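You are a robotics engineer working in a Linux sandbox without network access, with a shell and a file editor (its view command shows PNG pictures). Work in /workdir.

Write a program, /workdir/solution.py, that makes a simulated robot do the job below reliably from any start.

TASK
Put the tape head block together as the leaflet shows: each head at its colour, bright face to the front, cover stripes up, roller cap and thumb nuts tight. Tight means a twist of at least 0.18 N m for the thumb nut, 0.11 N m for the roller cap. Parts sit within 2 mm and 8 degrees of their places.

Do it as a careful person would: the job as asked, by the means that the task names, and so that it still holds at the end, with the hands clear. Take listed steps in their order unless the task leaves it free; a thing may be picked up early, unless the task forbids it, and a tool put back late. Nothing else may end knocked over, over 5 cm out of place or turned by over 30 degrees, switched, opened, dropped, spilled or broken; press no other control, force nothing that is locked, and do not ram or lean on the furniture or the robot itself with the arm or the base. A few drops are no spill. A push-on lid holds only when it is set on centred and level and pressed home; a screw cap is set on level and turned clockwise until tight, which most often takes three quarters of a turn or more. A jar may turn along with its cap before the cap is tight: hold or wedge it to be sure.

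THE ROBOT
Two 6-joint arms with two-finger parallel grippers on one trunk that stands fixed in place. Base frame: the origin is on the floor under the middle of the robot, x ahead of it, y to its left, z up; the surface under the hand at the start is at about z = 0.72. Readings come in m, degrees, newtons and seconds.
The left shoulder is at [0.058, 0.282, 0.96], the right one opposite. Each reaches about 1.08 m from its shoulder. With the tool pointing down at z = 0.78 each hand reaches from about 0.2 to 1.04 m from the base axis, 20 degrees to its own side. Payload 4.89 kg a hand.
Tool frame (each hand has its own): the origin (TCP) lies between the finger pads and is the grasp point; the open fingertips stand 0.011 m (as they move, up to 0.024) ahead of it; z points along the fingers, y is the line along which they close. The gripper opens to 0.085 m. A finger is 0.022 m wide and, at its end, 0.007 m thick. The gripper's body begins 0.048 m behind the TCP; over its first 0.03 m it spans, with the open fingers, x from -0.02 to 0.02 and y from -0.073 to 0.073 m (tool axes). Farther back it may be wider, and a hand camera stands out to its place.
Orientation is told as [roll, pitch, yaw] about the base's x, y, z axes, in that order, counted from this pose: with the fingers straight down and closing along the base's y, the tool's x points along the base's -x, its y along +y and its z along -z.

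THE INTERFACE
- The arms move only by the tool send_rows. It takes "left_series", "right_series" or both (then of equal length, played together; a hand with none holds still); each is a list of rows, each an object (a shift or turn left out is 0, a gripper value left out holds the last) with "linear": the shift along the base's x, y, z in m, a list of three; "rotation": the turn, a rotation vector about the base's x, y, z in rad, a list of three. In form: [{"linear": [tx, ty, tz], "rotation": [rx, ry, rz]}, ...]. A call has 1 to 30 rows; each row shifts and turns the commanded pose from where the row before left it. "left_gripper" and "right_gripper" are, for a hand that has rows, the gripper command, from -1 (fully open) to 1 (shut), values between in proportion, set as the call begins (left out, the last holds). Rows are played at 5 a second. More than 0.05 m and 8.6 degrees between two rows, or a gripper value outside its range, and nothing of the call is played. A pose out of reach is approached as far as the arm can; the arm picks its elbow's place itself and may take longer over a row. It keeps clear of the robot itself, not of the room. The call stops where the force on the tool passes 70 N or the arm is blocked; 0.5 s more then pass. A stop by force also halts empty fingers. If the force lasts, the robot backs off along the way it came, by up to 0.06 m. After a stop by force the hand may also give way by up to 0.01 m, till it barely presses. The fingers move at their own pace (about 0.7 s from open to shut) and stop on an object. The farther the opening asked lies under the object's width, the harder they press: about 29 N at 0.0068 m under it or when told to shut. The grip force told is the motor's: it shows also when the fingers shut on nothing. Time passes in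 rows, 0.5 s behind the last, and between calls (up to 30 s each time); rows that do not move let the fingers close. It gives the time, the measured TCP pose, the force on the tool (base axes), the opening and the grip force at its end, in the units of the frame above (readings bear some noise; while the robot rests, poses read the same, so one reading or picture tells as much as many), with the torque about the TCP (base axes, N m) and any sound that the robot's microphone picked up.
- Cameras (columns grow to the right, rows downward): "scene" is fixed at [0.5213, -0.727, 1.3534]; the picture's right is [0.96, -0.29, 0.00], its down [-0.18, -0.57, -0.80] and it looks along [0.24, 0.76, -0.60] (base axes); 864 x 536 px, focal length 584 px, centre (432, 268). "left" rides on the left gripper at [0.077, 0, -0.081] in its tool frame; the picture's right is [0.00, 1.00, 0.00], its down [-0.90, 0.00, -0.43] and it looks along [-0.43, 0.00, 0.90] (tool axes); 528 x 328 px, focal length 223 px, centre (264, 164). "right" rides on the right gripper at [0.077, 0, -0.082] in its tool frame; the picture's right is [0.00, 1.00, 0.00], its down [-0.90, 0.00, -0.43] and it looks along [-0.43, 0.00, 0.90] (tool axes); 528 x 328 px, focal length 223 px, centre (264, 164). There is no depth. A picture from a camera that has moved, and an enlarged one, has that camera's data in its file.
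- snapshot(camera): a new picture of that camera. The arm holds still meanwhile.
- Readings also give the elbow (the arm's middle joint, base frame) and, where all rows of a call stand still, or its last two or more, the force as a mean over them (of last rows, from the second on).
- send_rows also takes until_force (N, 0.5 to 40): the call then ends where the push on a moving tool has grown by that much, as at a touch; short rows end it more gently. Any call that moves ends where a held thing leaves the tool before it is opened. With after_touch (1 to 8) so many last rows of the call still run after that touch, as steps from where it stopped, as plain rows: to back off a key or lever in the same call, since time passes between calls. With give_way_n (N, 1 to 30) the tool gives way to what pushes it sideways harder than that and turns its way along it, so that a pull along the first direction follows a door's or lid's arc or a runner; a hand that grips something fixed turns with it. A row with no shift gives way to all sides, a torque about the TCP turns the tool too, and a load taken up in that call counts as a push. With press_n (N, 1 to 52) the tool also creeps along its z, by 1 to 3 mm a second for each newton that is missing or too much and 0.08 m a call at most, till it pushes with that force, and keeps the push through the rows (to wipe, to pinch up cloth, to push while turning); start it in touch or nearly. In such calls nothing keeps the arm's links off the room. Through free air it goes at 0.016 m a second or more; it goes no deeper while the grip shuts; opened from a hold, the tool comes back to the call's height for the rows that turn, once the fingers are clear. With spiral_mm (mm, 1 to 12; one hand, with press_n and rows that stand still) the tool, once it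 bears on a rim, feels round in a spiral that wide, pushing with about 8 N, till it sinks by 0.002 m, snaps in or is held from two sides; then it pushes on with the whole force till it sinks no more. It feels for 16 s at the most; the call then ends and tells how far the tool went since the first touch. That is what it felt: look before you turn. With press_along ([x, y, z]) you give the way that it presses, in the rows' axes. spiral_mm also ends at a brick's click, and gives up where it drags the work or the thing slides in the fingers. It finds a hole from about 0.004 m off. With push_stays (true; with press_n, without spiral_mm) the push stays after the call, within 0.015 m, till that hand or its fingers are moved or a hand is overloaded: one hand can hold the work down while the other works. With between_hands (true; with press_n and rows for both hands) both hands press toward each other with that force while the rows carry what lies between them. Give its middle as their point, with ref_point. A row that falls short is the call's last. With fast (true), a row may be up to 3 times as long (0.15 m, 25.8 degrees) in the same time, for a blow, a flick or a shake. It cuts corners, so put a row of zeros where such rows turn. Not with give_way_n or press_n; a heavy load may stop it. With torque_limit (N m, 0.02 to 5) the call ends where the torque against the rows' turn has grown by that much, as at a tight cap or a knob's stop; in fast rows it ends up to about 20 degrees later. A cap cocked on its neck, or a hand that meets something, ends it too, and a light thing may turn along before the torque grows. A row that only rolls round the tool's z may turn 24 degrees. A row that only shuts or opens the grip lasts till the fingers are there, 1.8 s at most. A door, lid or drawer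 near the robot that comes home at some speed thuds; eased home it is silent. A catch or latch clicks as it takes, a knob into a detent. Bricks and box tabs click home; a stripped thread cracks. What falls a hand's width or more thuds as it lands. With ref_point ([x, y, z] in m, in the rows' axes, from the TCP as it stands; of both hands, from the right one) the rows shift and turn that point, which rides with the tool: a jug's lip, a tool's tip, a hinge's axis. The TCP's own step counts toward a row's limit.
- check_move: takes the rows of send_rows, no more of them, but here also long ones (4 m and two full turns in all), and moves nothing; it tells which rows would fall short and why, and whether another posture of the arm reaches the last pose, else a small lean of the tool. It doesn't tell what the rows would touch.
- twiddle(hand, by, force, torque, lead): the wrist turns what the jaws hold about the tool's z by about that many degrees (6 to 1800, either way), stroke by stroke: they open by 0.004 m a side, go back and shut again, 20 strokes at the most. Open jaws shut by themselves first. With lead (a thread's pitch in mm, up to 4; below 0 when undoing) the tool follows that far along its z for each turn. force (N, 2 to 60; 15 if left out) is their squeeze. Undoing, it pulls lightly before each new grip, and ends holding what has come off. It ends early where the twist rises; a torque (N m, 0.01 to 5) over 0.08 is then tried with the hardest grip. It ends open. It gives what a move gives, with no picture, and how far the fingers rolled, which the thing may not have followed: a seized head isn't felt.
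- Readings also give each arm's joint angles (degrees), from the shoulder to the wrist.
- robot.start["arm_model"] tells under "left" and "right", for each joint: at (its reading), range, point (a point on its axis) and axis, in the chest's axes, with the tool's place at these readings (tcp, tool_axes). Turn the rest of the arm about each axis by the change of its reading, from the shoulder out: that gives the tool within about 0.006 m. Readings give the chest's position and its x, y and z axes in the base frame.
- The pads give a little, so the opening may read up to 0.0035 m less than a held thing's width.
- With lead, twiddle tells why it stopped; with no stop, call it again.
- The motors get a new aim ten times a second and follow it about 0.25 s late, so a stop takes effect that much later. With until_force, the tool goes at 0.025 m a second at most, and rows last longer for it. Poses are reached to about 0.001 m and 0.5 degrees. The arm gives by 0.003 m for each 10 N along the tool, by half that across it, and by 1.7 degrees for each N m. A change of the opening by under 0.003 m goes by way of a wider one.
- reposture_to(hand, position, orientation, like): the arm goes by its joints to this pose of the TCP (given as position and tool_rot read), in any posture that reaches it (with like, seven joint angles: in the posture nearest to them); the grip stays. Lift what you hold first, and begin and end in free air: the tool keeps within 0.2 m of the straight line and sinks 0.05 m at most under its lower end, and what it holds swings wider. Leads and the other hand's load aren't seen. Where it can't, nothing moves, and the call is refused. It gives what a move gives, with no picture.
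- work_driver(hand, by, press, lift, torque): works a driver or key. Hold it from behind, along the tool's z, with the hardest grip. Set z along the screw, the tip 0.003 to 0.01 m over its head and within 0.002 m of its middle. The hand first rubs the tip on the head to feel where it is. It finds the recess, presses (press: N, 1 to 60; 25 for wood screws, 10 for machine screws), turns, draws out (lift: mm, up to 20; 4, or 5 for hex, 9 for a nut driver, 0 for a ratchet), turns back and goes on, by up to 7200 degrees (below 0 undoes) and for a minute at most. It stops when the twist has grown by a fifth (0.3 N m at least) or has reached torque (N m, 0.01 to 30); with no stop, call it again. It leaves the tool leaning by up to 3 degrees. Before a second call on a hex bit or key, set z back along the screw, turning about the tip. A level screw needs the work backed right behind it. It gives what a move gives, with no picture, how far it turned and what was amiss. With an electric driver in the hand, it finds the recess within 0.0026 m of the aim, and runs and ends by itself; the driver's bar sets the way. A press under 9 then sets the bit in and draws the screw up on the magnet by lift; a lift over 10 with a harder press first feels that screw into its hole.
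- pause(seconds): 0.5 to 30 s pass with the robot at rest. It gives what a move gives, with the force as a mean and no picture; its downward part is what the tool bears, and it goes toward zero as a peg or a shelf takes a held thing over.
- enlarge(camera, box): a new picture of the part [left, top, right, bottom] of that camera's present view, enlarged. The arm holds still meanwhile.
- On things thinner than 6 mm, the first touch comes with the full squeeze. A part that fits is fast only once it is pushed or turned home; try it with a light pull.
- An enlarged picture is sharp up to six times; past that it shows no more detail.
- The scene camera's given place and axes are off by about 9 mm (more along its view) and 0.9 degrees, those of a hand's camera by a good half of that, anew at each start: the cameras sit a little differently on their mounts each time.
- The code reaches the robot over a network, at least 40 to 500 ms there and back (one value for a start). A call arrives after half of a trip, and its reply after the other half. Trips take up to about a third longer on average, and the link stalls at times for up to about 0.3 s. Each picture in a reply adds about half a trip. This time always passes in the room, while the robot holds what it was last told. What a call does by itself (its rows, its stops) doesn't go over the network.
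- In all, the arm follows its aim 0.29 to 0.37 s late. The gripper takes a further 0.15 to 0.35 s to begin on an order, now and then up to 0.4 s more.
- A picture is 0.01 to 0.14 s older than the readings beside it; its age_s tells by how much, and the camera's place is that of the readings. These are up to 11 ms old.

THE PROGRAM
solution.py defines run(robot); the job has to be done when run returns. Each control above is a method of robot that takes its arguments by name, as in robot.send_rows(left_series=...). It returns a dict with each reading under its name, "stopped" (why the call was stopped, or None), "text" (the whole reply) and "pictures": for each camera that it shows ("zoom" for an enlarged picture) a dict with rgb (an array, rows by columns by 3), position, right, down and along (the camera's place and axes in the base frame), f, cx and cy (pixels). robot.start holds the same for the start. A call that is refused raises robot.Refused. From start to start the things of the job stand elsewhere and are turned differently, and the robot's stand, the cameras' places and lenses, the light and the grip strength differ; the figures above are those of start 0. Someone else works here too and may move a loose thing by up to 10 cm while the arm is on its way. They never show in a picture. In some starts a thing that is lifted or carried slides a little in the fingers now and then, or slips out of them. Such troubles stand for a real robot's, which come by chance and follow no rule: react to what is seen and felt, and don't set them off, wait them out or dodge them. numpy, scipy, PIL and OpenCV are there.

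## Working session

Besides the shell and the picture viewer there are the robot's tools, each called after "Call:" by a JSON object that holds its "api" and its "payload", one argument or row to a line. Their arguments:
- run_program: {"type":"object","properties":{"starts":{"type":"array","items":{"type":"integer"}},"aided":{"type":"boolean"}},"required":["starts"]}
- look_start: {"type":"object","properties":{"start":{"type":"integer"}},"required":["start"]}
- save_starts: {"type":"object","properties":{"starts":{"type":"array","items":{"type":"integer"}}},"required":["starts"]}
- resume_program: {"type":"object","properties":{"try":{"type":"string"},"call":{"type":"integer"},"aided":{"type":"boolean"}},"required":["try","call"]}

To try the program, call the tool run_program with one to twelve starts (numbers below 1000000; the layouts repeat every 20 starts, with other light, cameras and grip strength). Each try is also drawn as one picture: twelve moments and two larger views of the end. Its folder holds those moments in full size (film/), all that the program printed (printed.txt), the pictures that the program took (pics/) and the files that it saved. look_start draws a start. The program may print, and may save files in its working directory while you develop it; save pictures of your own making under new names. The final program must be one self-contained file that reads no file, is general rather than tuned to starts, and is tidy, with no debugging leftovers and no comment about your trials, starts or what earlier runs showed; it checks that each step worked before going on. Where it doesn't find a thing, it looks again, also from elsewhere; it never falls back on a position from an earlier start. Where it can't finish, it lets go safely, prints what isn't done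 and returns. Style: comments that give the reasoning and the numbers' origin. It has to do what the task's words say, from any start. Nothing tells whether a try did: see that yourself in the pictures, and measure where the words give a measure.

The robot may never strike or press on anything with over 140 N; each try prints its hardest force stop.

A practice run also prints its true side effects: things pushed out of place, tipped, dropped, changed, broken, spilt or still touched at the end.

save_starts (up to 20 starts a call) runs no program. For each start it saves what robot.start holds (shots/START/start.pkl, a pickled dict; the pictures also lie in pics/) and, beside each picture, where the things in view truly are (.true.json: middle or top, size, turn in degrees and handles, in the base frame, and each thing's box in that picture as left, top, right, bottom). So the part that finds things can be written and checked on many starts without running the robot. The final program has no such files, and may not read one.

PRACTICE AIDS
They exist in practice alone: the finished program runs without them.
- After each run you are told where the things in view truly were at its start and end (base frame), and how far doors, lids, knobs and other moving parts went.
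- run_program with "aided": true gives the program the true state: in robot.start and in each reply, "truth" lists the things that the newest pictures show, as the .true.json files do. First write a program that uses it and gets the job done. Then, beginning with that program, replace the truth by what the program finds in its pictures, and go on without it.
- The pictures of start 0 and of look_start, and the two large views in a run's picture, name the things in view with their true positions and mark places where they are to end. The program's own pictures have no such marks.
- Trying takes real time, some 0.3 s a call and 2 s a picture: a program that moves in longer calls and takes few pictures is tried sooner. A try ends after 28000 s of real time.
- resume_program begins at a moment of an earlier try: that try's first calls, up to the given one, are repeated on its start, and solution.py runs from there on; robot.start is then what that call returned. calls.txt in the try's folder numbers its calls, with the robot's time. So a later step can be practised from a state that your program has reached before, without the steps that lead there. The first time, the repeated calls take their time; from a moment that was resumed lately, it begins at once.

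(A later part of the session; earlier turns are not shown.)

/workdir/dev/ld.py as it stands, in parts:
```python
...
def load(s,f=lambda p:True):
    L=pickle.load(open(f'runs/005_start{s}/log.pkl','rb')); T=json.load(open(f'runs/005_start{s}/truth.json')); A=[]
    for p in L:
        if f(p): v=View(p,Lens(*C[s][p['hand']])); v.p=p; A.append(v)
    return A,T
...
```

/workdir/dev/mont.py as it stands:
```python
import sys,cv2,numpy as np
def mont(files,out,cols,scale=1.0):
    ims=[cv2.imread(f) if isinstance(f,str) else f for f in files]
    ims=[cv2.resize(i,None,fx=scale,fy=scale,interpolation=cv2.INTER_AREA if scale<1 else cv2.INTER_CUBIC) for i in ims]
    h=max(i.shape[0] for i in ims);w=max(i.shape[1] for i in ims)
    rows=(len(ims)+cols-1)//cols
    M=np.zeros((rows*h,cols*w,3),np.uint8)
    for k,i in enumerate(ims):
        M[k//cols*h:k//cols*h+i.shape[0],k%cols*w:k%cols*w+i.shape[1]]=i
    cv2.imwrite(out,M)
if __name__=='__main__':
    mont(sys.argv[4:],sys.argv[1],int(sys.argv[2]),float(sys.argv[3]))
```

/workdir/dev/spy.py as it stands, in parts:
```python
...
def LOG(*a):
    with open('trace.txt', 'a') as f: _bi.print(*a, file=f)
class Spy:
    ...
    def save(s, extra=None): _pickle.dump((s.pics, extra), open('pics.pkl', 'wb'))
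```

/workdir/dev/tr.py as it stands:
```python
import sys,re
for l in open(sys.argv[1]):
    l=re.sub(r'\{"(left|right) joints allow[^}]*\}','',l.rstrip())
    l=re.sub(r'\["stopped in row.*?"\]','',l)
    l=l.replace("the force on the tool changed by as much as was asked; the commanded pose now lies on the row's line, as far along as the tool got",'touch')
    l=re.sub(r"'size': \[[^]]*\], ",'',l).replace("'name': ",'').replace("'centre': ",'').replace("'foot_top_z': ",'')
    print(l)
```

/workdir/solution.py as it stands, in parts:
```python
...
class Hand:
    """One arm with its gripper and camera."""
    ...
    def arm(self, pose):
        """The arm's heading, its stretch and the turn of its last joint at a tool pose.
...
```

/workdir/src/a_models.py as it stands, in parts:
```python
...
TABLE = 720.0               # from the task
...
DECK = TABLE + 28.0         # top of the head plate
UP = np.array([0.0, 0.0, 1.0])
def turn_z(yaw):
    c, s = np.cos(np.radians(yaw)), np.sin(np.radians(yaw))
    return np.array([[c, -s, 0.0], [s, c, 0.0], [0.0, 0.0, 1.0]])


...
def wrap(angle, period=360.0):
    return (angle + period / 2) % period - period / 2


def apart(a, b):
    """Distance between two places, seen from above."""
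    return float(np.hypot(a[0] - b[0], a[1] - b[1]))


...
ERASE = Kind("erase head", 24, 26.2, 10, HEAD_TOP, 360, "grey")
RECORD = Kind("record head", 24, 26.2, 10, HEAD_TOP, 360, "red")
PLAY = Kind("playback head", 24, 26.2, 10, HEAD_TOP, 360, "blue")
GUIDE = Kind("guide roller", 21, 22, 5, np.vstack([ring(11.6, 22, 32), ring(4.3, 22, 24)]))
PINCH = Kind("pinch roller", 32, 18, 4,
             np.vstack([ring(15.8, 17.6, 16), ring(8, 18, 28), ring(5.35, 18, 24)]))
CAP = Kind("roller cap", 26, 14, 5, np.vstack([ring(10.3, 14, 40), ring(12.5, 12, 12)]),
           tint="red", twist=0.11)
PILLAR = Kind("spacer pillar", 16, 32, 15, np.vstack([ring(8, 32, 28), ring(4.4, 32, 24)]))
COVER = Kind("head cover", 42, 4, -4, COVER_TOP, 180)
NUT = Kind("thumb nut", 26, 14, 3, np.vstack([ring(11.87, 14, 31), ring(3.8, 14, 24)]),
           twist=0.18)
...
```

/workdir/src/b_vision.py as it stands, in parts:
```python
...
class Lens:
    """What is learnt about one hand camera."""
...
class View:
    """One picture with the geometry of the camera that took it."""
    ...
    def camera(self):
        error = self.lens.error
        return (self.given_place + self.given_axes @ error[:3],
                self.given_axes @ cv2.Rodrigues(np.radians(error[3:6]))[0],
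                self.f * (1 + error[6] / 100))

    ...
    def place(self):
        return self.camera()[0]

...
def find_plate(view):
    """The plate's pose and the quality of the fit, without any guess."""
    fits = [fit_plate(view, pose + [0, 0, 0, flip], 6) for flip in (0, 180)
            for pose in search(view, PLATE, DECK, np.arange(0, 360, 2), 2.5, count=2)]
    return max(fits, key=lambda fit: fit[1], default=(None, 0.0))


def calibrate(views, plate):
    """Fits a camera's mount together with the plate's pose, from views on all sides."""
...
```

```bash
cd /workdir && python dev/tr.py runs/006_start6/trace.txt | grep -E -A1 "^#(2[0-9]|3[01]|20[89]|21[0-9]|22[0-6]) " | cut -c1-520; ls runs/006_start6 runs/006_start6/film
```

```text
#20 PIC 8 left [176.0, 100.0, 352.0, 209.0]
seen [(array([754.22, 202.58, 730.  , 306.07]), 0.9354838709677419), (array([742.81, 194.46, 730.  , 305.98]), 0.4032258064516129)] true [([0.754, 0.203, 0.743], -54.0)]
#21  L 3r [  0.2  -0.4 -55.8]  -> [755.9 202.5 783.6] [35.9, 0.0, -0.1] F [-0.9, 0.0, 0.6] M [-0.01, 0.0, 0.0] w 37.9/0 t 33.6  cpu 0.6   
#22  L 4r [-1.7  0.1  0.6]  -> [753.5 202.4 785.1] [35.9, 0.0, -0.2] F [0.37, 0.12, 0.14] M [0.01, -0.01, 0.0] w 37.9/0 t 35.0    
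#23  L 4r [ 0.7  0.2 -0.9]  -> [754.4 203.  784. ] [36.4, -0.1, 0.3] F [-0.17, -0.14, -0.43] M [0.0, 0.01, 0.0] w 37.9/0 t 36.5    
#24  L 1r [  0.    0.  -20.6] {'until_force': 6} -> [753.7 202.7 762.6] [36.4, -0.1, 0.4] F [0.4, -0.5, 0.7] M [0.02, 0.02, -0.02] w 37.9/0 t 38.0    
#25  L 1r [0 0 0] {'left_gripper': 1.0} -> [753.7 202.7 762.7] [36.4, -0.1, 0.3] F [0.0, -0.07, 0.34] M [0.01, -0.02, -0.01] w 24.1/41 t 39.7    
#26  L 2r [0 0 0]  -> [753.7 202.7 762.7] [36.4, -0.1, 0.3] F [-0.19, 0.39, 0.3] M [0.0, 0.0, 0.01] w 24.1/41 t 40.7    
#27 PIC 9 left [175.0, 156.0, 351.0, 266.0]
gripped [754.3  203.21 730.   306.34] 0.8709677419354839 [-0.73 -0.11 32.7 ]
#28  L 3r [ 0.   0.  87.3]  -> [753.  203.5 853.6] [36.4, -0.1, 0.4] F [-0.7, 0.0, -0.9] M [-0.05, -0.01, -0.01] w 24.1/40 t 42.1    
#29  L 18r [  17.2 -186.    -0.6]  -> [771.8  20.2 849.9] [-97.1, 0.2, -0.1] F [0.1, 0.5, -0.3] M [-0.01, 0.0, 0.03] w 24.1/40 t 46.4    
#30  L 4r [  0.   -0.  -57.6]  -> [770.6  19.8 793.4] [-97.0, 0.2, 0.0] F [0.44, 0.09, -0.12] M [-0.01, 0.02, 0.0] w 0.3/33 t 48.2  STOP stopped in row 4 (left hand): the held thing left the tool; the commanded pose is now the measured one ['stopped in row 4 (left hand): the held thing left the tool; the commanded pose is now the measured one'] 
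#31 PIC 10 left [175.0, 156.0, 351.0, 265.0]
held [768.41  20.51 760.7  175.48] 0.3709677419354839 [ 0.33 -2.26 32.7 ] rise [ 0.07 -2.38 -2.3  -1.51]
--
#208 twiddle R  {'by': 1080, 'force': 15, 'torque': 0.154, 'lead': 1.0} -> [676.5  89.6 799.2] [-52.0, -0.3, 0.0] F [0.01, -0.01, 0.14] M [0.02, 0.0, 0.01] w 38.4/0 t 403.6  STOP the twist at the wrist rose to the torque asked for ['fingers rolled: 1.0', 'strokes: 2', 'stopped: the twist at the wrist rose to the torque asked for'] {'fingers rolled': 1.0, 'strokes': 2}
above seat 2.200674671523757 [30.0, 52.8, 0.0, 63.9, 116.7, 90.3, 82.0]
#209 PIC 57 right [176.0, 155.0, 352.0, 265.0]
[{'roller cap', [0.676, 0.09, 0.777], 'yaw': -19.0, 'tilt': 0, [0.77, 0.784]}]
#210  R 1r [0 0 0] {'right_gripper': 0.247} -> [676.5  89.6 799.2] [-52.0, -0.3, 0.0] F [0.05, -0.07, 0.02] M [0.01, 0.01, 0.0] w 32.4/0 t 405.4    
#211  R 3r [ 0.   0.  60.8]  -> [676.5  89.5 859.7] [-52.0, -0.3, 0.0] F [0.0, -0.4, 0.0] M [0.01, 0.01, -0.01] w 32.4/0 t 406.6    
#212 PIC 58 right [132.0, 76.0, 396.0, 240.0]
[{'head plate', [0.729, 0.04, 0.758], 'yaw': 173.0, 'tilt': 0, [0.72, 0.796]}, {'roller cap', [0.676, 0.09, 0.777], 'yaw': -19.0, 'tilt': 0, [0.77, 0.784]}] seat [676.44  89.3  769.  ]
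--
#213  R 30r [ -35.3 -140.9  -14.6] {'right_gripper': 0.294} -> [662.4  28.1 853.8] [-149.0, 0.0, -0.2] F [-0.5, -0.8, -0.4] M [-0.01, -0.02, 0.01] w 30.3/0 t 410.2   ['right hand out of reach, approached as far as the arm can: row 14 (row 14: joint 6 at its end (1 is at the shoulder); short by 0.003 m and 6.0 degrees)'] {'right hand out of reach, approached as far as the arm can': 'row 14 (row 14: joint 6 at its end (1 is at the shoulder); short by 0.003 m and 6.0 degrees)', "right joints allow a turn about the too
#214  R 12r [-12.2 -48.6  -5.1] {'right_gripper': 0.294} -> [662.8  27.6 853.6] [-149.0, 0.0, -0.2] F [-1.2, 0.1, -0.1] M [-0.01, -0.01, 0.04] w 30.3/0 t 411.1   ['right hand out of reach, approached as far as the arm can: row 1 (row 1: joint 6 at its end (1 is at the shoulder); short by 0.004 m and 8.0 degrees)'] {'right hand out of reach, approached as far as the arm can': 'row 1 (row 1: joint 6 at its end (1 is at the shoulder); short by 0.004 m and 8.0 degrees)', "right joints allow a turn about the tool's z of
#215 PIC 59 right [257.0, 170.0, 433.0, 280.0]
seen [(array([ 629.47, -100.24,  720.  ,    0.  ]), 1.0), (array([644.36, -77.34, 720.  ,   0.  ]), 0.2692307692307692)] true [([0.629, -0.1, 0.736], 61.0), ([0.645, -0.431, 0.736], -60.0)]
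#216  R 3r [  0.5  -0.2 -60. ]  -> [665.   26.5 797.4] [-149.0, 0.1, 0.2] F [-3.7, -3.3, 9.2] M [-0.16, -0.11, -0.09] w 31.0/1 t 412.5    
#217  R 22r [ -35.5 -126.7  -17.4]  -> [624.2 -95.6 781.8] [-0.3, -0.6, -0.8] F [-10.28, 10.59, 14.49] M [-0.4, -0.3, -0.1] w 33.5/0 t 417.8    
#218  R 4r [ 5.3 -4.6 -1.8]  -> [ 626.2 -101.3  777.6] [-0.1, -0.7, -1.6] F [-20.95, 5.92, 13.67] M [-0.34, -0.51, -0.26] w 35.3/0 t 419.2    
#219  R 4r [3.3 1.1 2.4]  -> [ 629.9 -103.8  779.4] [-0.3, -0.6, -3.0] F [-19.81, -3.91, 10.87] M [-0.2, -0.38, -0.33] w 35.6/4 t 420.7    
#220  R 4r [-0.4  3.6  0.6]  -> [ 630.2 -102.1  780.2] [-0.4, 0.6, -5.9] F [-18.19, -8.29, 10.63] M [-0.09, -0.37, -0.38] w 36.1/6 t 422.2    
#221  R 1r [  0.    0.  -21.4] {'until_force': 6} -> [ 630.1 -100.7  780.6] [-0.8, 0.6, -6.0] F [-7.3, 9.1, 9.0] M [-0.08, -0.04, -0.15] w 32.5/0 t 423.2  STOP stopped in row 1 (right hand): touch  
#222  R 1r [0 0 0] {'right_gripper': 1.0} -> [ 630.3 -101.8  779.4] [-0.5, 0.4, -6.0] F [-2.68, 1.69, 3.32] M [-0.07, -0.04, -0.04] w 24.8/29 t 428.9    
#223  R 2r [0 0 0]  -> [ 630.3 -101.8  779.4] [-0.5, 0.4, -6.0] F [-2.43, 0.7, 2.27] M [-0.08, -0.1, -0.04] w 24.8/30 t 430.0    
#224 PIC 60 right [185.0, 133.0, 361.0, 242.0]
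gripped [ 629.29 -101.31  720.      0.  ] 0.21153846153846154 [ 0.6   6.69 59.03]
#225  R 3r [ 0.   0.  70.6]  -> [ 630.6 -100.6  850.2] [-0.4, 0.5, -6.0] F [-1.0, 0.1, 0.0] M [0.0, 0.0, -0.04] w 24.8/29 t 431.4    
#226  R 6r [184.  112.2  -1.2]  -> [810.4  10.4 848.3] [-6.6, 0.1, -0.1] F [-0.4, -0.8, -0.1] M [-0.04, 0.03, -0.01] w 24.8/28 t 433.2    
#227  R 3r [  0.    0.  -10.2]  -> [811.1  10.5 838. ] [-6.6, 0.1, -0.1] F [0.09, 0.16, -0.08] M [-0.01, -0.01, 0.02] w 24.8/29 t 434.5    
runs/006_start6:
calls.txt
film
film.png
pics
pics.pkl
printed.txt
solution.py
trace.txt

runs/006_start6/film:
00_0s.png
01_23s.png
02_53s.png
03_77s.png
04_99s.png
05_130s.png
06_172s.png
07_215s.png
08_269s.png
09_413s.png
10_509s.png
11_641s.png
```

```bash
cd /workdir && cat > dev/show.py <<'E'
import sys,pickle,cv2,numpy as np
sys.path.insert(0,'/workdir/dev')
from mont import mont
L=pickle.load(open(sys.argv[1]+'/pics.pkl','rb'))[0]
def im(i):
    a=cv2.imdecode(np.frombuffer(L[i]['png'],np.uint8),1); cv2.putText(a,str(i),(4,16),0,0.55,(0,255,0),2); return a
idx=[]
for a in sys.argv[4:]:
    idx+= list(range(int(a.split(':')[0]),min(len(L),int(a.split(':')[1])))) if ':' in a else [int(a)]
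mont([im(i) for i in idx],'/tmp/a.png',int(sys.argv[2]),float(sys.argv[3]))
E
python dev/show.py runs/006_start6 3 1 8 9 11 13 17 19 25 44 45 46 47 48
```

```text
(no output)
```

View /tmp/a.png

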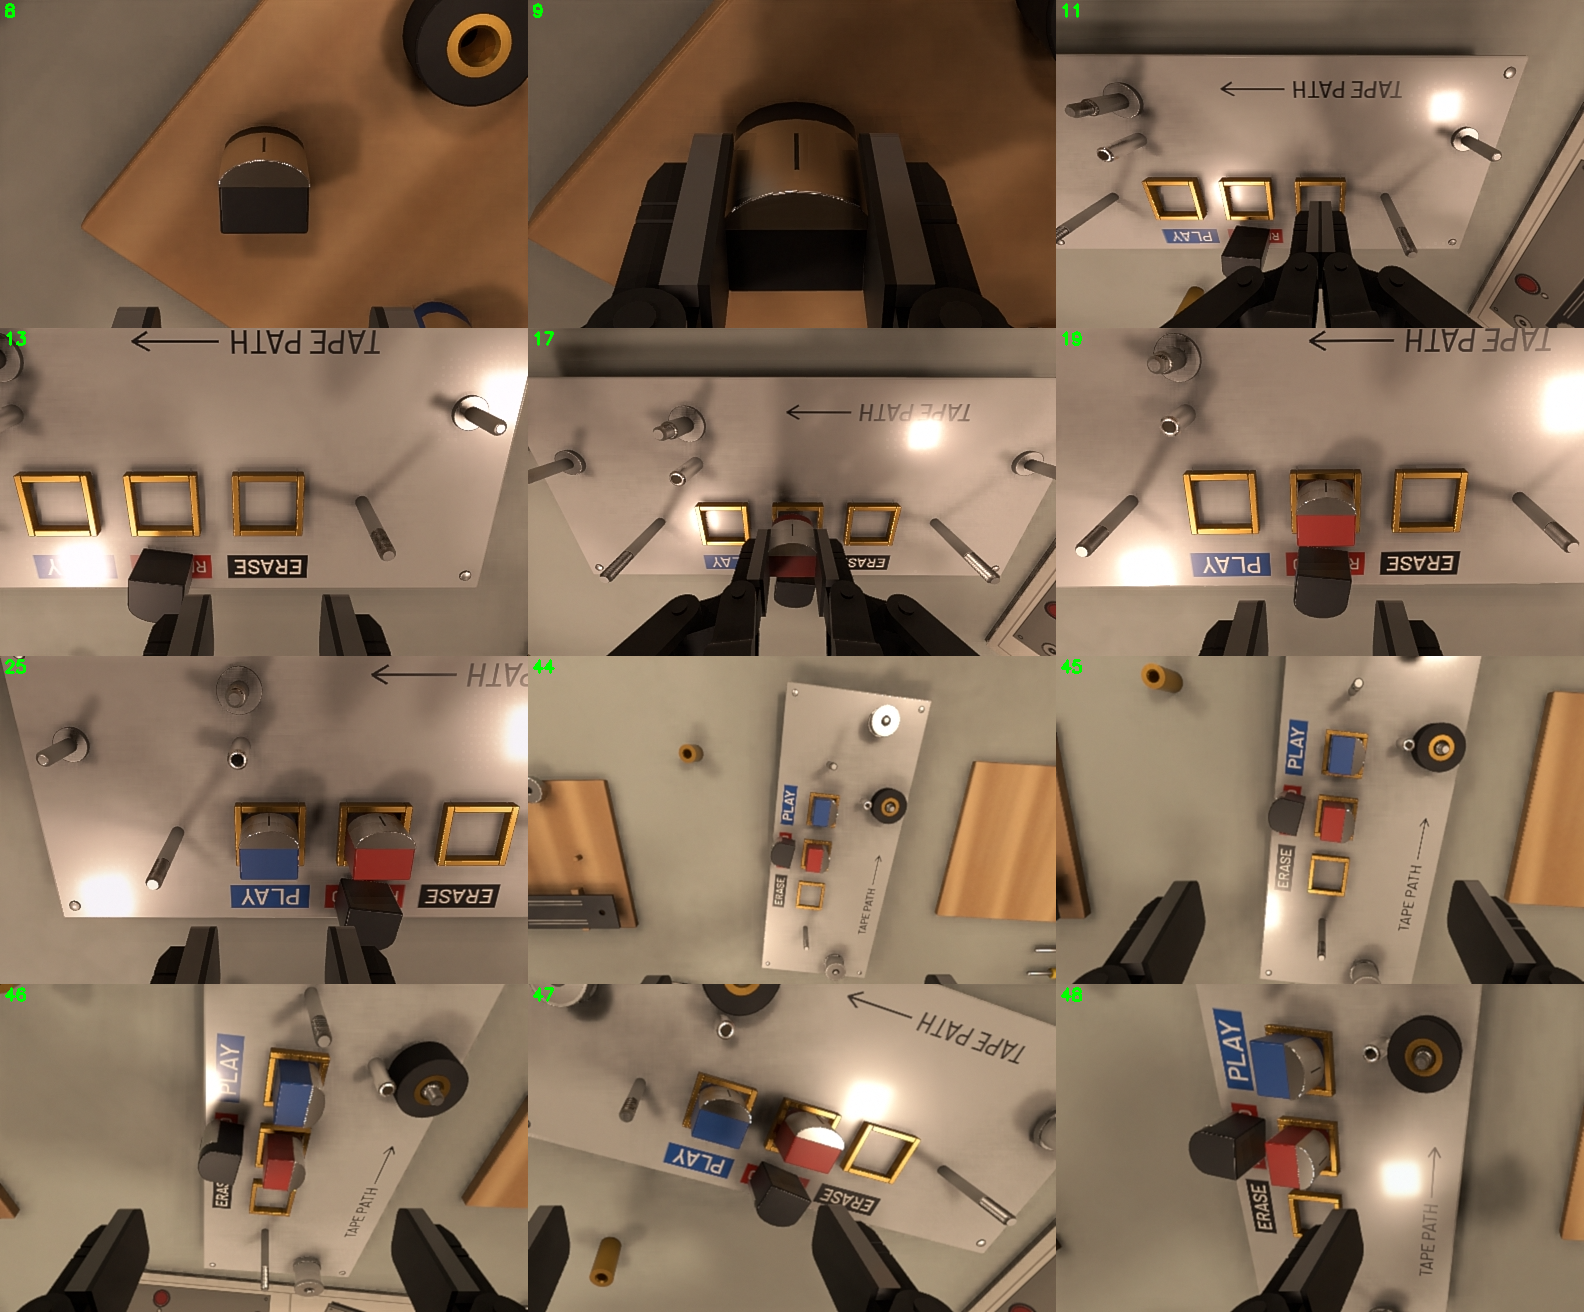

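```bash
cd /workdir && grep -B1 "^held" runs/006_start7/trace.txt | grep PIC | awk '{print $3}' | tr '\n' ' '; python dev/show.py runs/006_start7 3 1 22 28 40 53 62 74 80 29 41 54 75 81
python - <<'E'
import sys; sys.path.insert(0,'/workdir')
from solution import *
h=Hand.__new__(Hand); h.sign=1
for p in ([774.5,-106.2,875.5,-104.6,-5.8,-.6],[794.6,-138.9,801.3,-90.6,-1.1,-.6],[738.9,-122.9,929.1,0,8.1,-.1],[782.5,-134.7,863.7,63.7,-5.4,-.5],[794.5,-136.6,838.6,-90.8,-1.6,-.1],[786.6,235.9,839,4.1,0,0],[768.3,60.4,849.9,-86.5,0,0]): print(h.arm(np.array(p)))
h.sign=-1
for p in ([662.4,28.1,853.8,-149,0,0],[809.4,63,815.7,-126.6,.5,-.6],[809.8,63,812.3,10.6,-1,.7]): print(h.arm(np.array(p)))
import pickle
s=pickle.load(open('shots/0/start.pkl','rb'))
for k in ('left','right'): print([j['range'] for j in s['arm_model'][k]['joints']] if 'joints' in s['arm_model'][k] else s['arm_model'][k])
E
```

```text
10 16 22 28 34 40 52 61 67 73 79 88 (np.float64(-26.04978953063173), np.float64(786.1171788933593), np.float64(-78.5520075705228))
(np.float64(-28.55392328095745), np.float64(816.7117243015197), np.float64(-62.051994106613925))
(np.float64(-28.631035325954773), np.float64(816.9724945301709), np.float64(28.393336679318235))
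(np.float64(-30.47565607194621), np.float64(816.4401203104043), np.float64(94.14703164111475))
(np.float64(-28.3736649445391), np.float64(816.7921824491732), np.float64(-62.41939662774145))
(np.float64(-3.880868079379119), np.float64(648.777536362774), np.float64(7.9808680793791185))
(np.float64(-17.168391816393516), np.float64(695.507850620452), np.float64(-69.33160818360649))
(np.float64(26.324007376734713), np.float64(652.9186400072908), np.float64(-175.3240073767347))
(np.float64(23.91471498055407), np.float64(786.3299025697304), np.float64(-150.51303511653518))
(np.float64(23.99176508157613), np.float64(782.0984159673056), np.float64(-13.390106989231962))
{'at': [1.0, 25.58, 0.0, 81.99, 107.57, 90.0, 0.98], 'range': [[-170.0, 170.0], [-95.0, 112.0], [0.0, 0.0], [2.0, 164.0], [-66.0, 273.0], [-170.0, 170.0], [-175.0, 175.0]], 'point': [[0.06, 0.42, 0.0], [0.0576, 0.282, 0.0], [0.0576, 0.282, 0.0], [0.2434, 0.4098, 0.3833], [0.617, 0.4032, 0.265], [0.6148, 0.2763, 0.265], [0.7148, 0.2745, 0.165]], 'axis': [[0.0, 0.0, -1.0], [0.0175, 0.9998, 0.0], [0.0, 0.0, 0.0], [0.0175, 0.9998, 0.0], [-0.0175, -0.9998, 0.0], [0.9998, -0.0175, 0.0], [0.0, 0.0, 1.0]], 'slides': [False, False, False, False, False, False, False], 'tcp': [0.7148, 0.2745, 0.023], 'tool_axes': [[-1.0, 0.0004, 0.0], [0.0004, 1.0, 0.0], [0.0, 0.0, -1.0]]}
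{'at': [5.83, 7.16, 0.0, 93.13, 100.29, 90.0, 5.86], 'range': [[-170.0, 170.0], [-95.0, 112.0], [0.0, 0.0], [2.0, 164.0], [-66.0, 273.0], [-170.0, 170.0], [-175.0, 175.0]], 'point': [[0.06, -0.42, 0.0], [0.046, -0.2827, 0.0], [0.046, -0.2827, 0.0], [0.112, -0.4077, 0.4217], [0.4957, -0.3685, 0.3516], [0.4828, -0.2421, 0.3516], [0.5823, -0.232, 0.2516]], 'axis': [[0.0, 0.0, 1.0], [-0.1016, 0.9948, 0.0], [0.0, 0.0, 0.0], [-0.1016, 0.9948, 0.0], [0.1016, -0.9948, 0.0], [-0.9948, -0.1016, 0.0], [0.0, 0.0, -1.0]], 'slides': [False, False, False, False, False, False, False], 'tcp': [0.5823, -0.232, 0.1096], 'tool_axes': [[-1.0, 0.0004, 0.0], [0.0004, 1.0, 0.0], [0.0, 0.0, -1.0]]}
```

View /tmp/a.png

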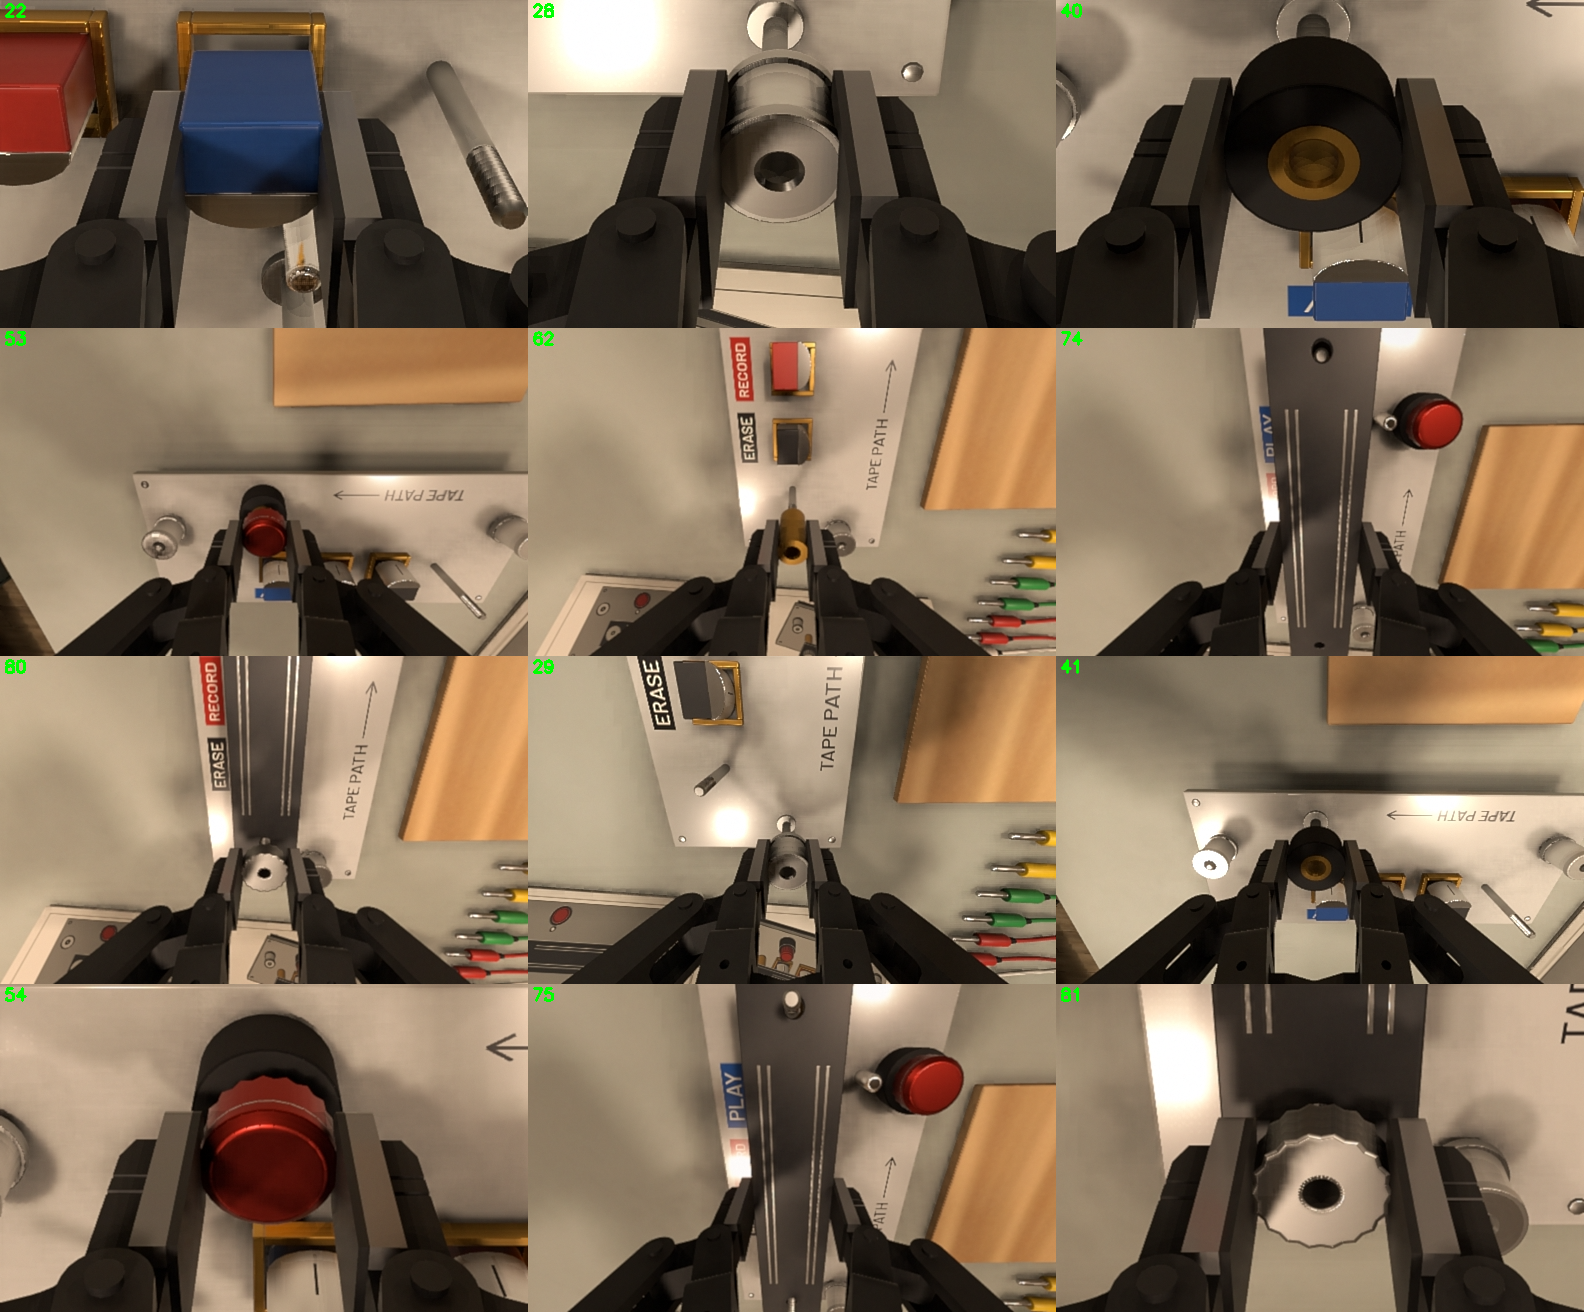

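```bash
cd /workdir && cat > src/c_hand.py <<'E'


# ------------------------------------------------------------------------------------------
# Hands. A tool pose is (x, y, z, yaw, lean, roll). The lean is a turn about the line along
# which the fingers close, so an upright part can be gripped at any lean.
# ------------------------------------------------------------------------------------------

CAMERA = np.array([76.8, 0.0, -81.5])       # in the tool frame, as the task gives it
CAMERA_AXES = np.array([[0, 1, 0], [-0.903, 0, -0.43], [-0.43, 0, 0.903]]).T
PICTURE = np.array([528, 328])
TRANSIT = DECK + 102    # the longest part hangs 40 under the TCP and clears the studs by 14
LOOKOUT = TABLE + 310   # the fingertips pass over the leaflet, which stands 266 high


class Setback(Exception):
    """A step did not go as it should; the text says what was seen or felt."""


def tool_pose(place, yaw, lean=0.0):
    return np.r_[place[:3], yaw, lean, 0.0]


def axes_of(pose):
    return Rotation.from_euler("ZYX", pose[3:], degrees=True).as_matrix() * [-1, 1, -1]


def at_height(pose, z):
    return np.r_[pose[:2], z, pose[3:]]


def fingertips(opening):
    """How far the tips stand ahead of the TCP: 24 shut and 11 open, on an arc between."""
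    return 24 - 13 * (opening / 85) ** 2.5


class Hand:
    """One arm with its gripper and camera."""

    def __init__(self, robot, side):
        self.robot, self.side = robot, side
        self.sign = 1 if side == "left" else -1
        self.shoulder = np.array([60.0, 420.0 * self.sign, 960.0])  # on the first joint's axis
        self.read(robot.start)
        self.aim = self.pose.copy()     # rows count from the commanded pose, which is not told
        picture = robot.start["pictures"][side]
        self.focal = picture["f"]
        offset = 1000 * np.asarray(picture["position"]) - self.pose[:3] - self.axes @ CAMERA
        self.lens = Lens(offset * [1, 1, 0])

    def read(self, reply):
        self.reply = reply
        self.pose = self.unwound(np.r_[1000 * np.array(reply[self.side + "_position"]),
                                       reply[self.side + "_tool_rot"][::-1]])
        self.axes = axes_of(self.pose)
        self.opening = 1000 * reply[self.side + "_opening"]

    def call(self, control, **arguments):
        self.read(getattr(self.robot, control)(**arguments))

    def arm(self, pose):
        """The arm's heading, its stretch and the turn of its last joint at a tool pose.

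        The link lengths are those of the robot's arm model: the wrist's axes cross 242 behind
        the TCP, 134.5 beside the plane of the arm and 100 from the forearm's end.
        """
        x, _, z = axes_of(pose).T
        wrist = pose[:3] - 242 * z - self.shoulder
        heading = np.arctan2(wrist[1], wrist[0]) + self.sign * np.arcsin(
            134.5 / max(np.hypot(*wrist[:2]), 134.5))
        link = np.cross(z, [-np.sin(heading), np.cos(heading), 0])
        link /= np.linalg.norm(link)
        end = wrist - 100 * link
        stretch = np.hypot(end[:2] @ [np.cos(heading), np.sin(heading)], end[2])
        turn = np.arctan2(z @ np.cross(link, x), -link @ x)
        return np.degrees(heading), stretch, np.degrees(turn)

    def unwound(self, pose):
        """The same pose with its yaw counted the way that the last joint has to turn."""
        heading, _, turn = self.arm(pose)
        return np.r_[pose[:3], heading + turn + wrap(pose[3] - heading - turn), pose[4:]]

    def reaches(self, pose, margin=8):
        """The arm is straight at 817 mm, and the last joint ends at 175 degrees."""
        _, stretch, turn = self.arm(pose)
        return stretch < 817 - margin and abs(turn) < 175 - margin

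    def drawn_in(self, pose, by):
        inward = (self.shoulder - pose[:3])[:2]
        return np.r_[pose[:2] + by * inward / np.linalg.norm(inward), pose[2:]]

    def rows(self, goals):
        rows = []
        for goal in goals:
            change = self.unwound(goal) - self.aim
            # A row may be 50 mm and 8.6 degrees long.
            count = int(max(np.linalg.norm(change[:3]) / 45, np.linalg.norm(change[3:]) / 8)) + 1
            for _ in range(count):
                before, self.aim = self.aim, self.aim + change / count
                turn = Rotation.from_matrix(axes_of(self.aim) @ axes_of(before).T)
                rows.append({"linear": (change[:3] / count / 1000).tolist(),
                             "rotation": turn.as_rotvec().tolist()})
        return rows

    def send(self, goals, rest=0, opening=None, **options):
        """Plays rows through the goals; returns why the robot stopped early, if it did."""
        rows = self.rows(goals) + [{"linear": [0, 0, 0]}] * rest
        if opening is not None:
            options[self.side + "_gripper"] = float(1 - opening / 42.5)
        for first in range(0, len(rows), 30):
            self.call("send_rows", **{self.side + "_series": rows[first:first + 30]}, **options)
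            stopped = self.reply["stopped"] or ("out of reach" in self.reply["text"]
                                                and "out of reach")
            if stopped or "press_n" in options:
                self.aim = self.pose.copy()
                return stopped
        return None

    def move(self, *goals, opening=None):
        stopped = self.send(goals, 2, opening)
        if stopped:
            raise Setback(f"the {self.side} arm: {stopped}")

    def travel(self, goal, opening=None):
        """Goes up, across above everything on the table, and down to the goal."""
        start, end = (at_height(p, max(p[2], TRANSIT)) for p in (self.aim, self.unwound(goal)))
        # A leaning tool that turns needs more reach on the way than at either end.
        direct = all(self.reaches(p, 2) for p in np.linspace(start, end, 12))
        detour = [] if direct else [self.drawn_in(p, 220) for p in (start, end)]
        self.move(start, *detour, end, goal, opening=opening)

    def settle(self, goal, tolerance=0.5):
        """Works off the millimetre or two of play in the joints."""
        for _ in range(3):
            miss = self.unwound(goal) - self.pose
            if np.linalg.norm(miss[:2]) < tolerance and np.abs(miss[3:]).max() < 0.7:
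                return
            self.move(self.aim + miss)

    def look(self, point, zoom):
        """An enlarged picture around a point."""
        seen = ((point[:3] - self.pose[:3]) @ self.axes - CAMERA) @ CAMERA_AXES
        half = PICTURE / 2 / zoom
        middle = np.clip(PICTURE / 2 + self.focal * seen[:2] / seen[2], half, PICTURE - half)
        box = np.rint(np.r_[middle - half, middle + half]).tolist()
        return View(self.robot.enlarge(camera=self.side, box=box)["pictures"]["zoom"], self.lens)

    def look_from(self, point, zoom, height, ahead=0.0, aside=0.0, yaw=0.0, lean=0.0):
        """Looks at a point from above it, or slantwise from as near as the arm gets."""
        pose = at_height(tool_pose(point[:3] + turn_z(yaw) @ [ahead, aside, 0], yaw, lean), height)
        while self.arm(pose)[1] > 795:
            pose = self.drawn_in(pose, 10)
            pose[4] -= 1.5 * np.cos(np.radians(yaw))
        self.travel(pose)
        return self.look(point, zoom)
E
cat > dev/exp2.py <<'E'

def run(robot):
    robot = Spy(robot); H = {}
    try: exp(robot, H)
    except Exception: LOG(_tb.format_exc()); raise
    finally: robot.save({k: (h.lens.offset, h.lens.error, h.lens.white) for k, h in H.items()})

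def exp(robot, H):
    for s in ('left', 'right'): H[s] = Hand(robot, s)
    L, R = H['left'], H['right']
    rng = np.random.default_rng(int(abs(L.pose[0] * 10)))
    T = {}
    def add():
        for t in robot.truth: T[(t['name'], tuple(t['centre']))] = t
    def tag(*a): robot.pics[-1]['tag'] = a
    add()
    for h in (R, L):
        h.look_from(np.array([760, 330 * h.sign, 730]), 1, LOOKOUT); add()
        h.move(tool_pose([520, 430 * h.sign, 1000], 0))
    things = list(T.values())
    def cal(h):
        views = [h.look_from(np.array([730, 0, DECK]), 1.6, LOOKOUT, -30)]
        plate, q = find_plate(views[0]); C = plate[:3] + turn_z(plate[3]) @ [0, 40, 0]
        for a in ((905, 35, 0, 0, 10), (850, -30, 0, 0, -17), (850, 0, 80, 85, 0), (850, 0, 110 * h.sign, 0, 0), (850, 0, -80, -85, 0)):
            views.append(h.look_from(C, 1.6, *a))
        plate, q = calibrate(views, plate); LOG('CAL', plate, q, h.lens.error)
        return plate
    def park(h): h.travel(tool_pose([520, 430 * h.sign, 1000], 0))
    def nearest(kind, P):
        c = [x for x in robot.truth if x['name'] == kind.name]
        return min(c, key=lambda x: np.linalg.norm(1000 * np.array(x['centre']) - P[:3]), default=None)
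    def inhand(h, kind, what):
        h.look(h.pose[:3] - UP * 15, 1 if kind is COVER else 3); x = nearest(kind, h.pose); tag(what, kind.name, x, h.pose.copy())
        if x: LOG('INHAND', what, kind.name, (1000 * np.array(x['centre']) - h.pose[:3]) @ h.axes, 'yaw %.1f' % wrap(x['yaw'] - h.pose[3]), 'tilt', x['tilt'])
    def do(h, kind, t, i):
        LOG('=====', kind.name, t)
        P = np.r_[1000 * np.array(t['centre'][:2]), 1000 * t['foot_top_z'][0]]
        g = kind.bare + fingertips(kind.width)
        for k in range(2):
            yaw = wrap(t['yaw'] + 90, 180) if kind.period == 360 else wrap(t['yaw'], 180) if kind is COVER else 0
            if not h.reaches(tool_pose(np.r_[P[:2], 850], yaw)): return
            h.travel(tool_pose(np.r_[P[:2], P[2] + kind.height + 45], yaw), kind.width + 12)
            h.look(P, 1); x = nearest(kind, P)
            if x is None or apart(1000 * np.array(x['centre']), P) < 4: break
            LOG('MOVED', x); t = x; P = np.r_[1000 * np.array(t['centre'][:2]), 1000 * t['foot_top_z'][0]]
        h.settle(tool_pose(np.r_[P[:2], h.pose[2]], yaw), 0.8)
        h.send([at_height(h.aim, P[2] + g)], until_force=6)
        h.send([], 1, opening=0)
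        inhand(h, kind, 'gripped')
        others = [1000 * np.array(u['centre']) for u in things if u['name'] == kind.name and u is not things[i]]
        while True:
            Q = plate[:3] + turn_z(plate[3]) @ [rng.uniform(-130, 130), rng.uniform(-45, 45), 0] if rng.random() < 0.55 else np.array([rng.uniform(560, 700), h.sign * rng.uniform(100, 300), 0])
            goal = tool_pose(np.r_[Q[:2], 850], rng.uniform(-120, 120))
            if h.reaches(goal, 20): break
        try:
            h.travel(goal); inhand(h, kind, 'carried')
            h.move(at_height(goal, 842)); inhand(h, kind, 'held')
            goal[4] = rng.choice([0, 50, 65]) if kind is not COVER else 0
            if h.reaches(goal) and Q[0] < 820: h.move(goal)
        except Setback as e:
            LOG('SLIP', e); Q = h.pose[:3]
        h.send([], 1, opening=85)
        h.look_from(np.r_[Q[:2], 740], 1, LOOKOUT)
        c = [x for x in robot.truth if x['name'] == kind.name and all(apart(1000 * np.array(x['centre']), o) > 5 for o in others)]
        LOG('LANDED', goal[4], c, Q)
        if not c: return
        P = 1000 * np.array(c[0]['centre']); things[i] = c[0]
        if P[2] < 715: return
        z = 2 if kind is COVER else 5.5
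        h.look(P + rng.uniform(-50, 50, 3) * [1, 1, 0], 2.5 if kind is not COVER else 1.5); tag('tile', kind.name, nearest(kind, P), plate)
        for s in (-100, 100):
            h.look_from(P, z, LOOKOUT, 30, s); tag('side', kind.name, nearest(kind, P), plate)
        if P[0] < 880:
            h.look_from(P, z * 0.55, 860 if kind is not COVER else 900); tag('near', kind.name, nearest(kind, P), plate)
        things[i] = nearest(kind, P) or things[i]
        LOG('RESTS', things[i])
    cal(R); park(R)
    plate = cal(L)
    for h, kinds in ((L, (ERASE, RECORD, PLAY, GUIDE, PINCH)), (R, (CAP, PILLAR, NUT, COVER))):
        for k in kinds:
            for i, t in enumerate(list(things)):
                if t['name'] == k.name:
                    try: do(h, k, t, i)
                    except Setback as e: LOG('SETBACK', e)
        park(h)
E
cat src/a_models.py src/b_vision.py src/c_hand.py dev/spy.py dev/exp2.py > solution.py; python -c "import solution"
```

```text
(no output)
```

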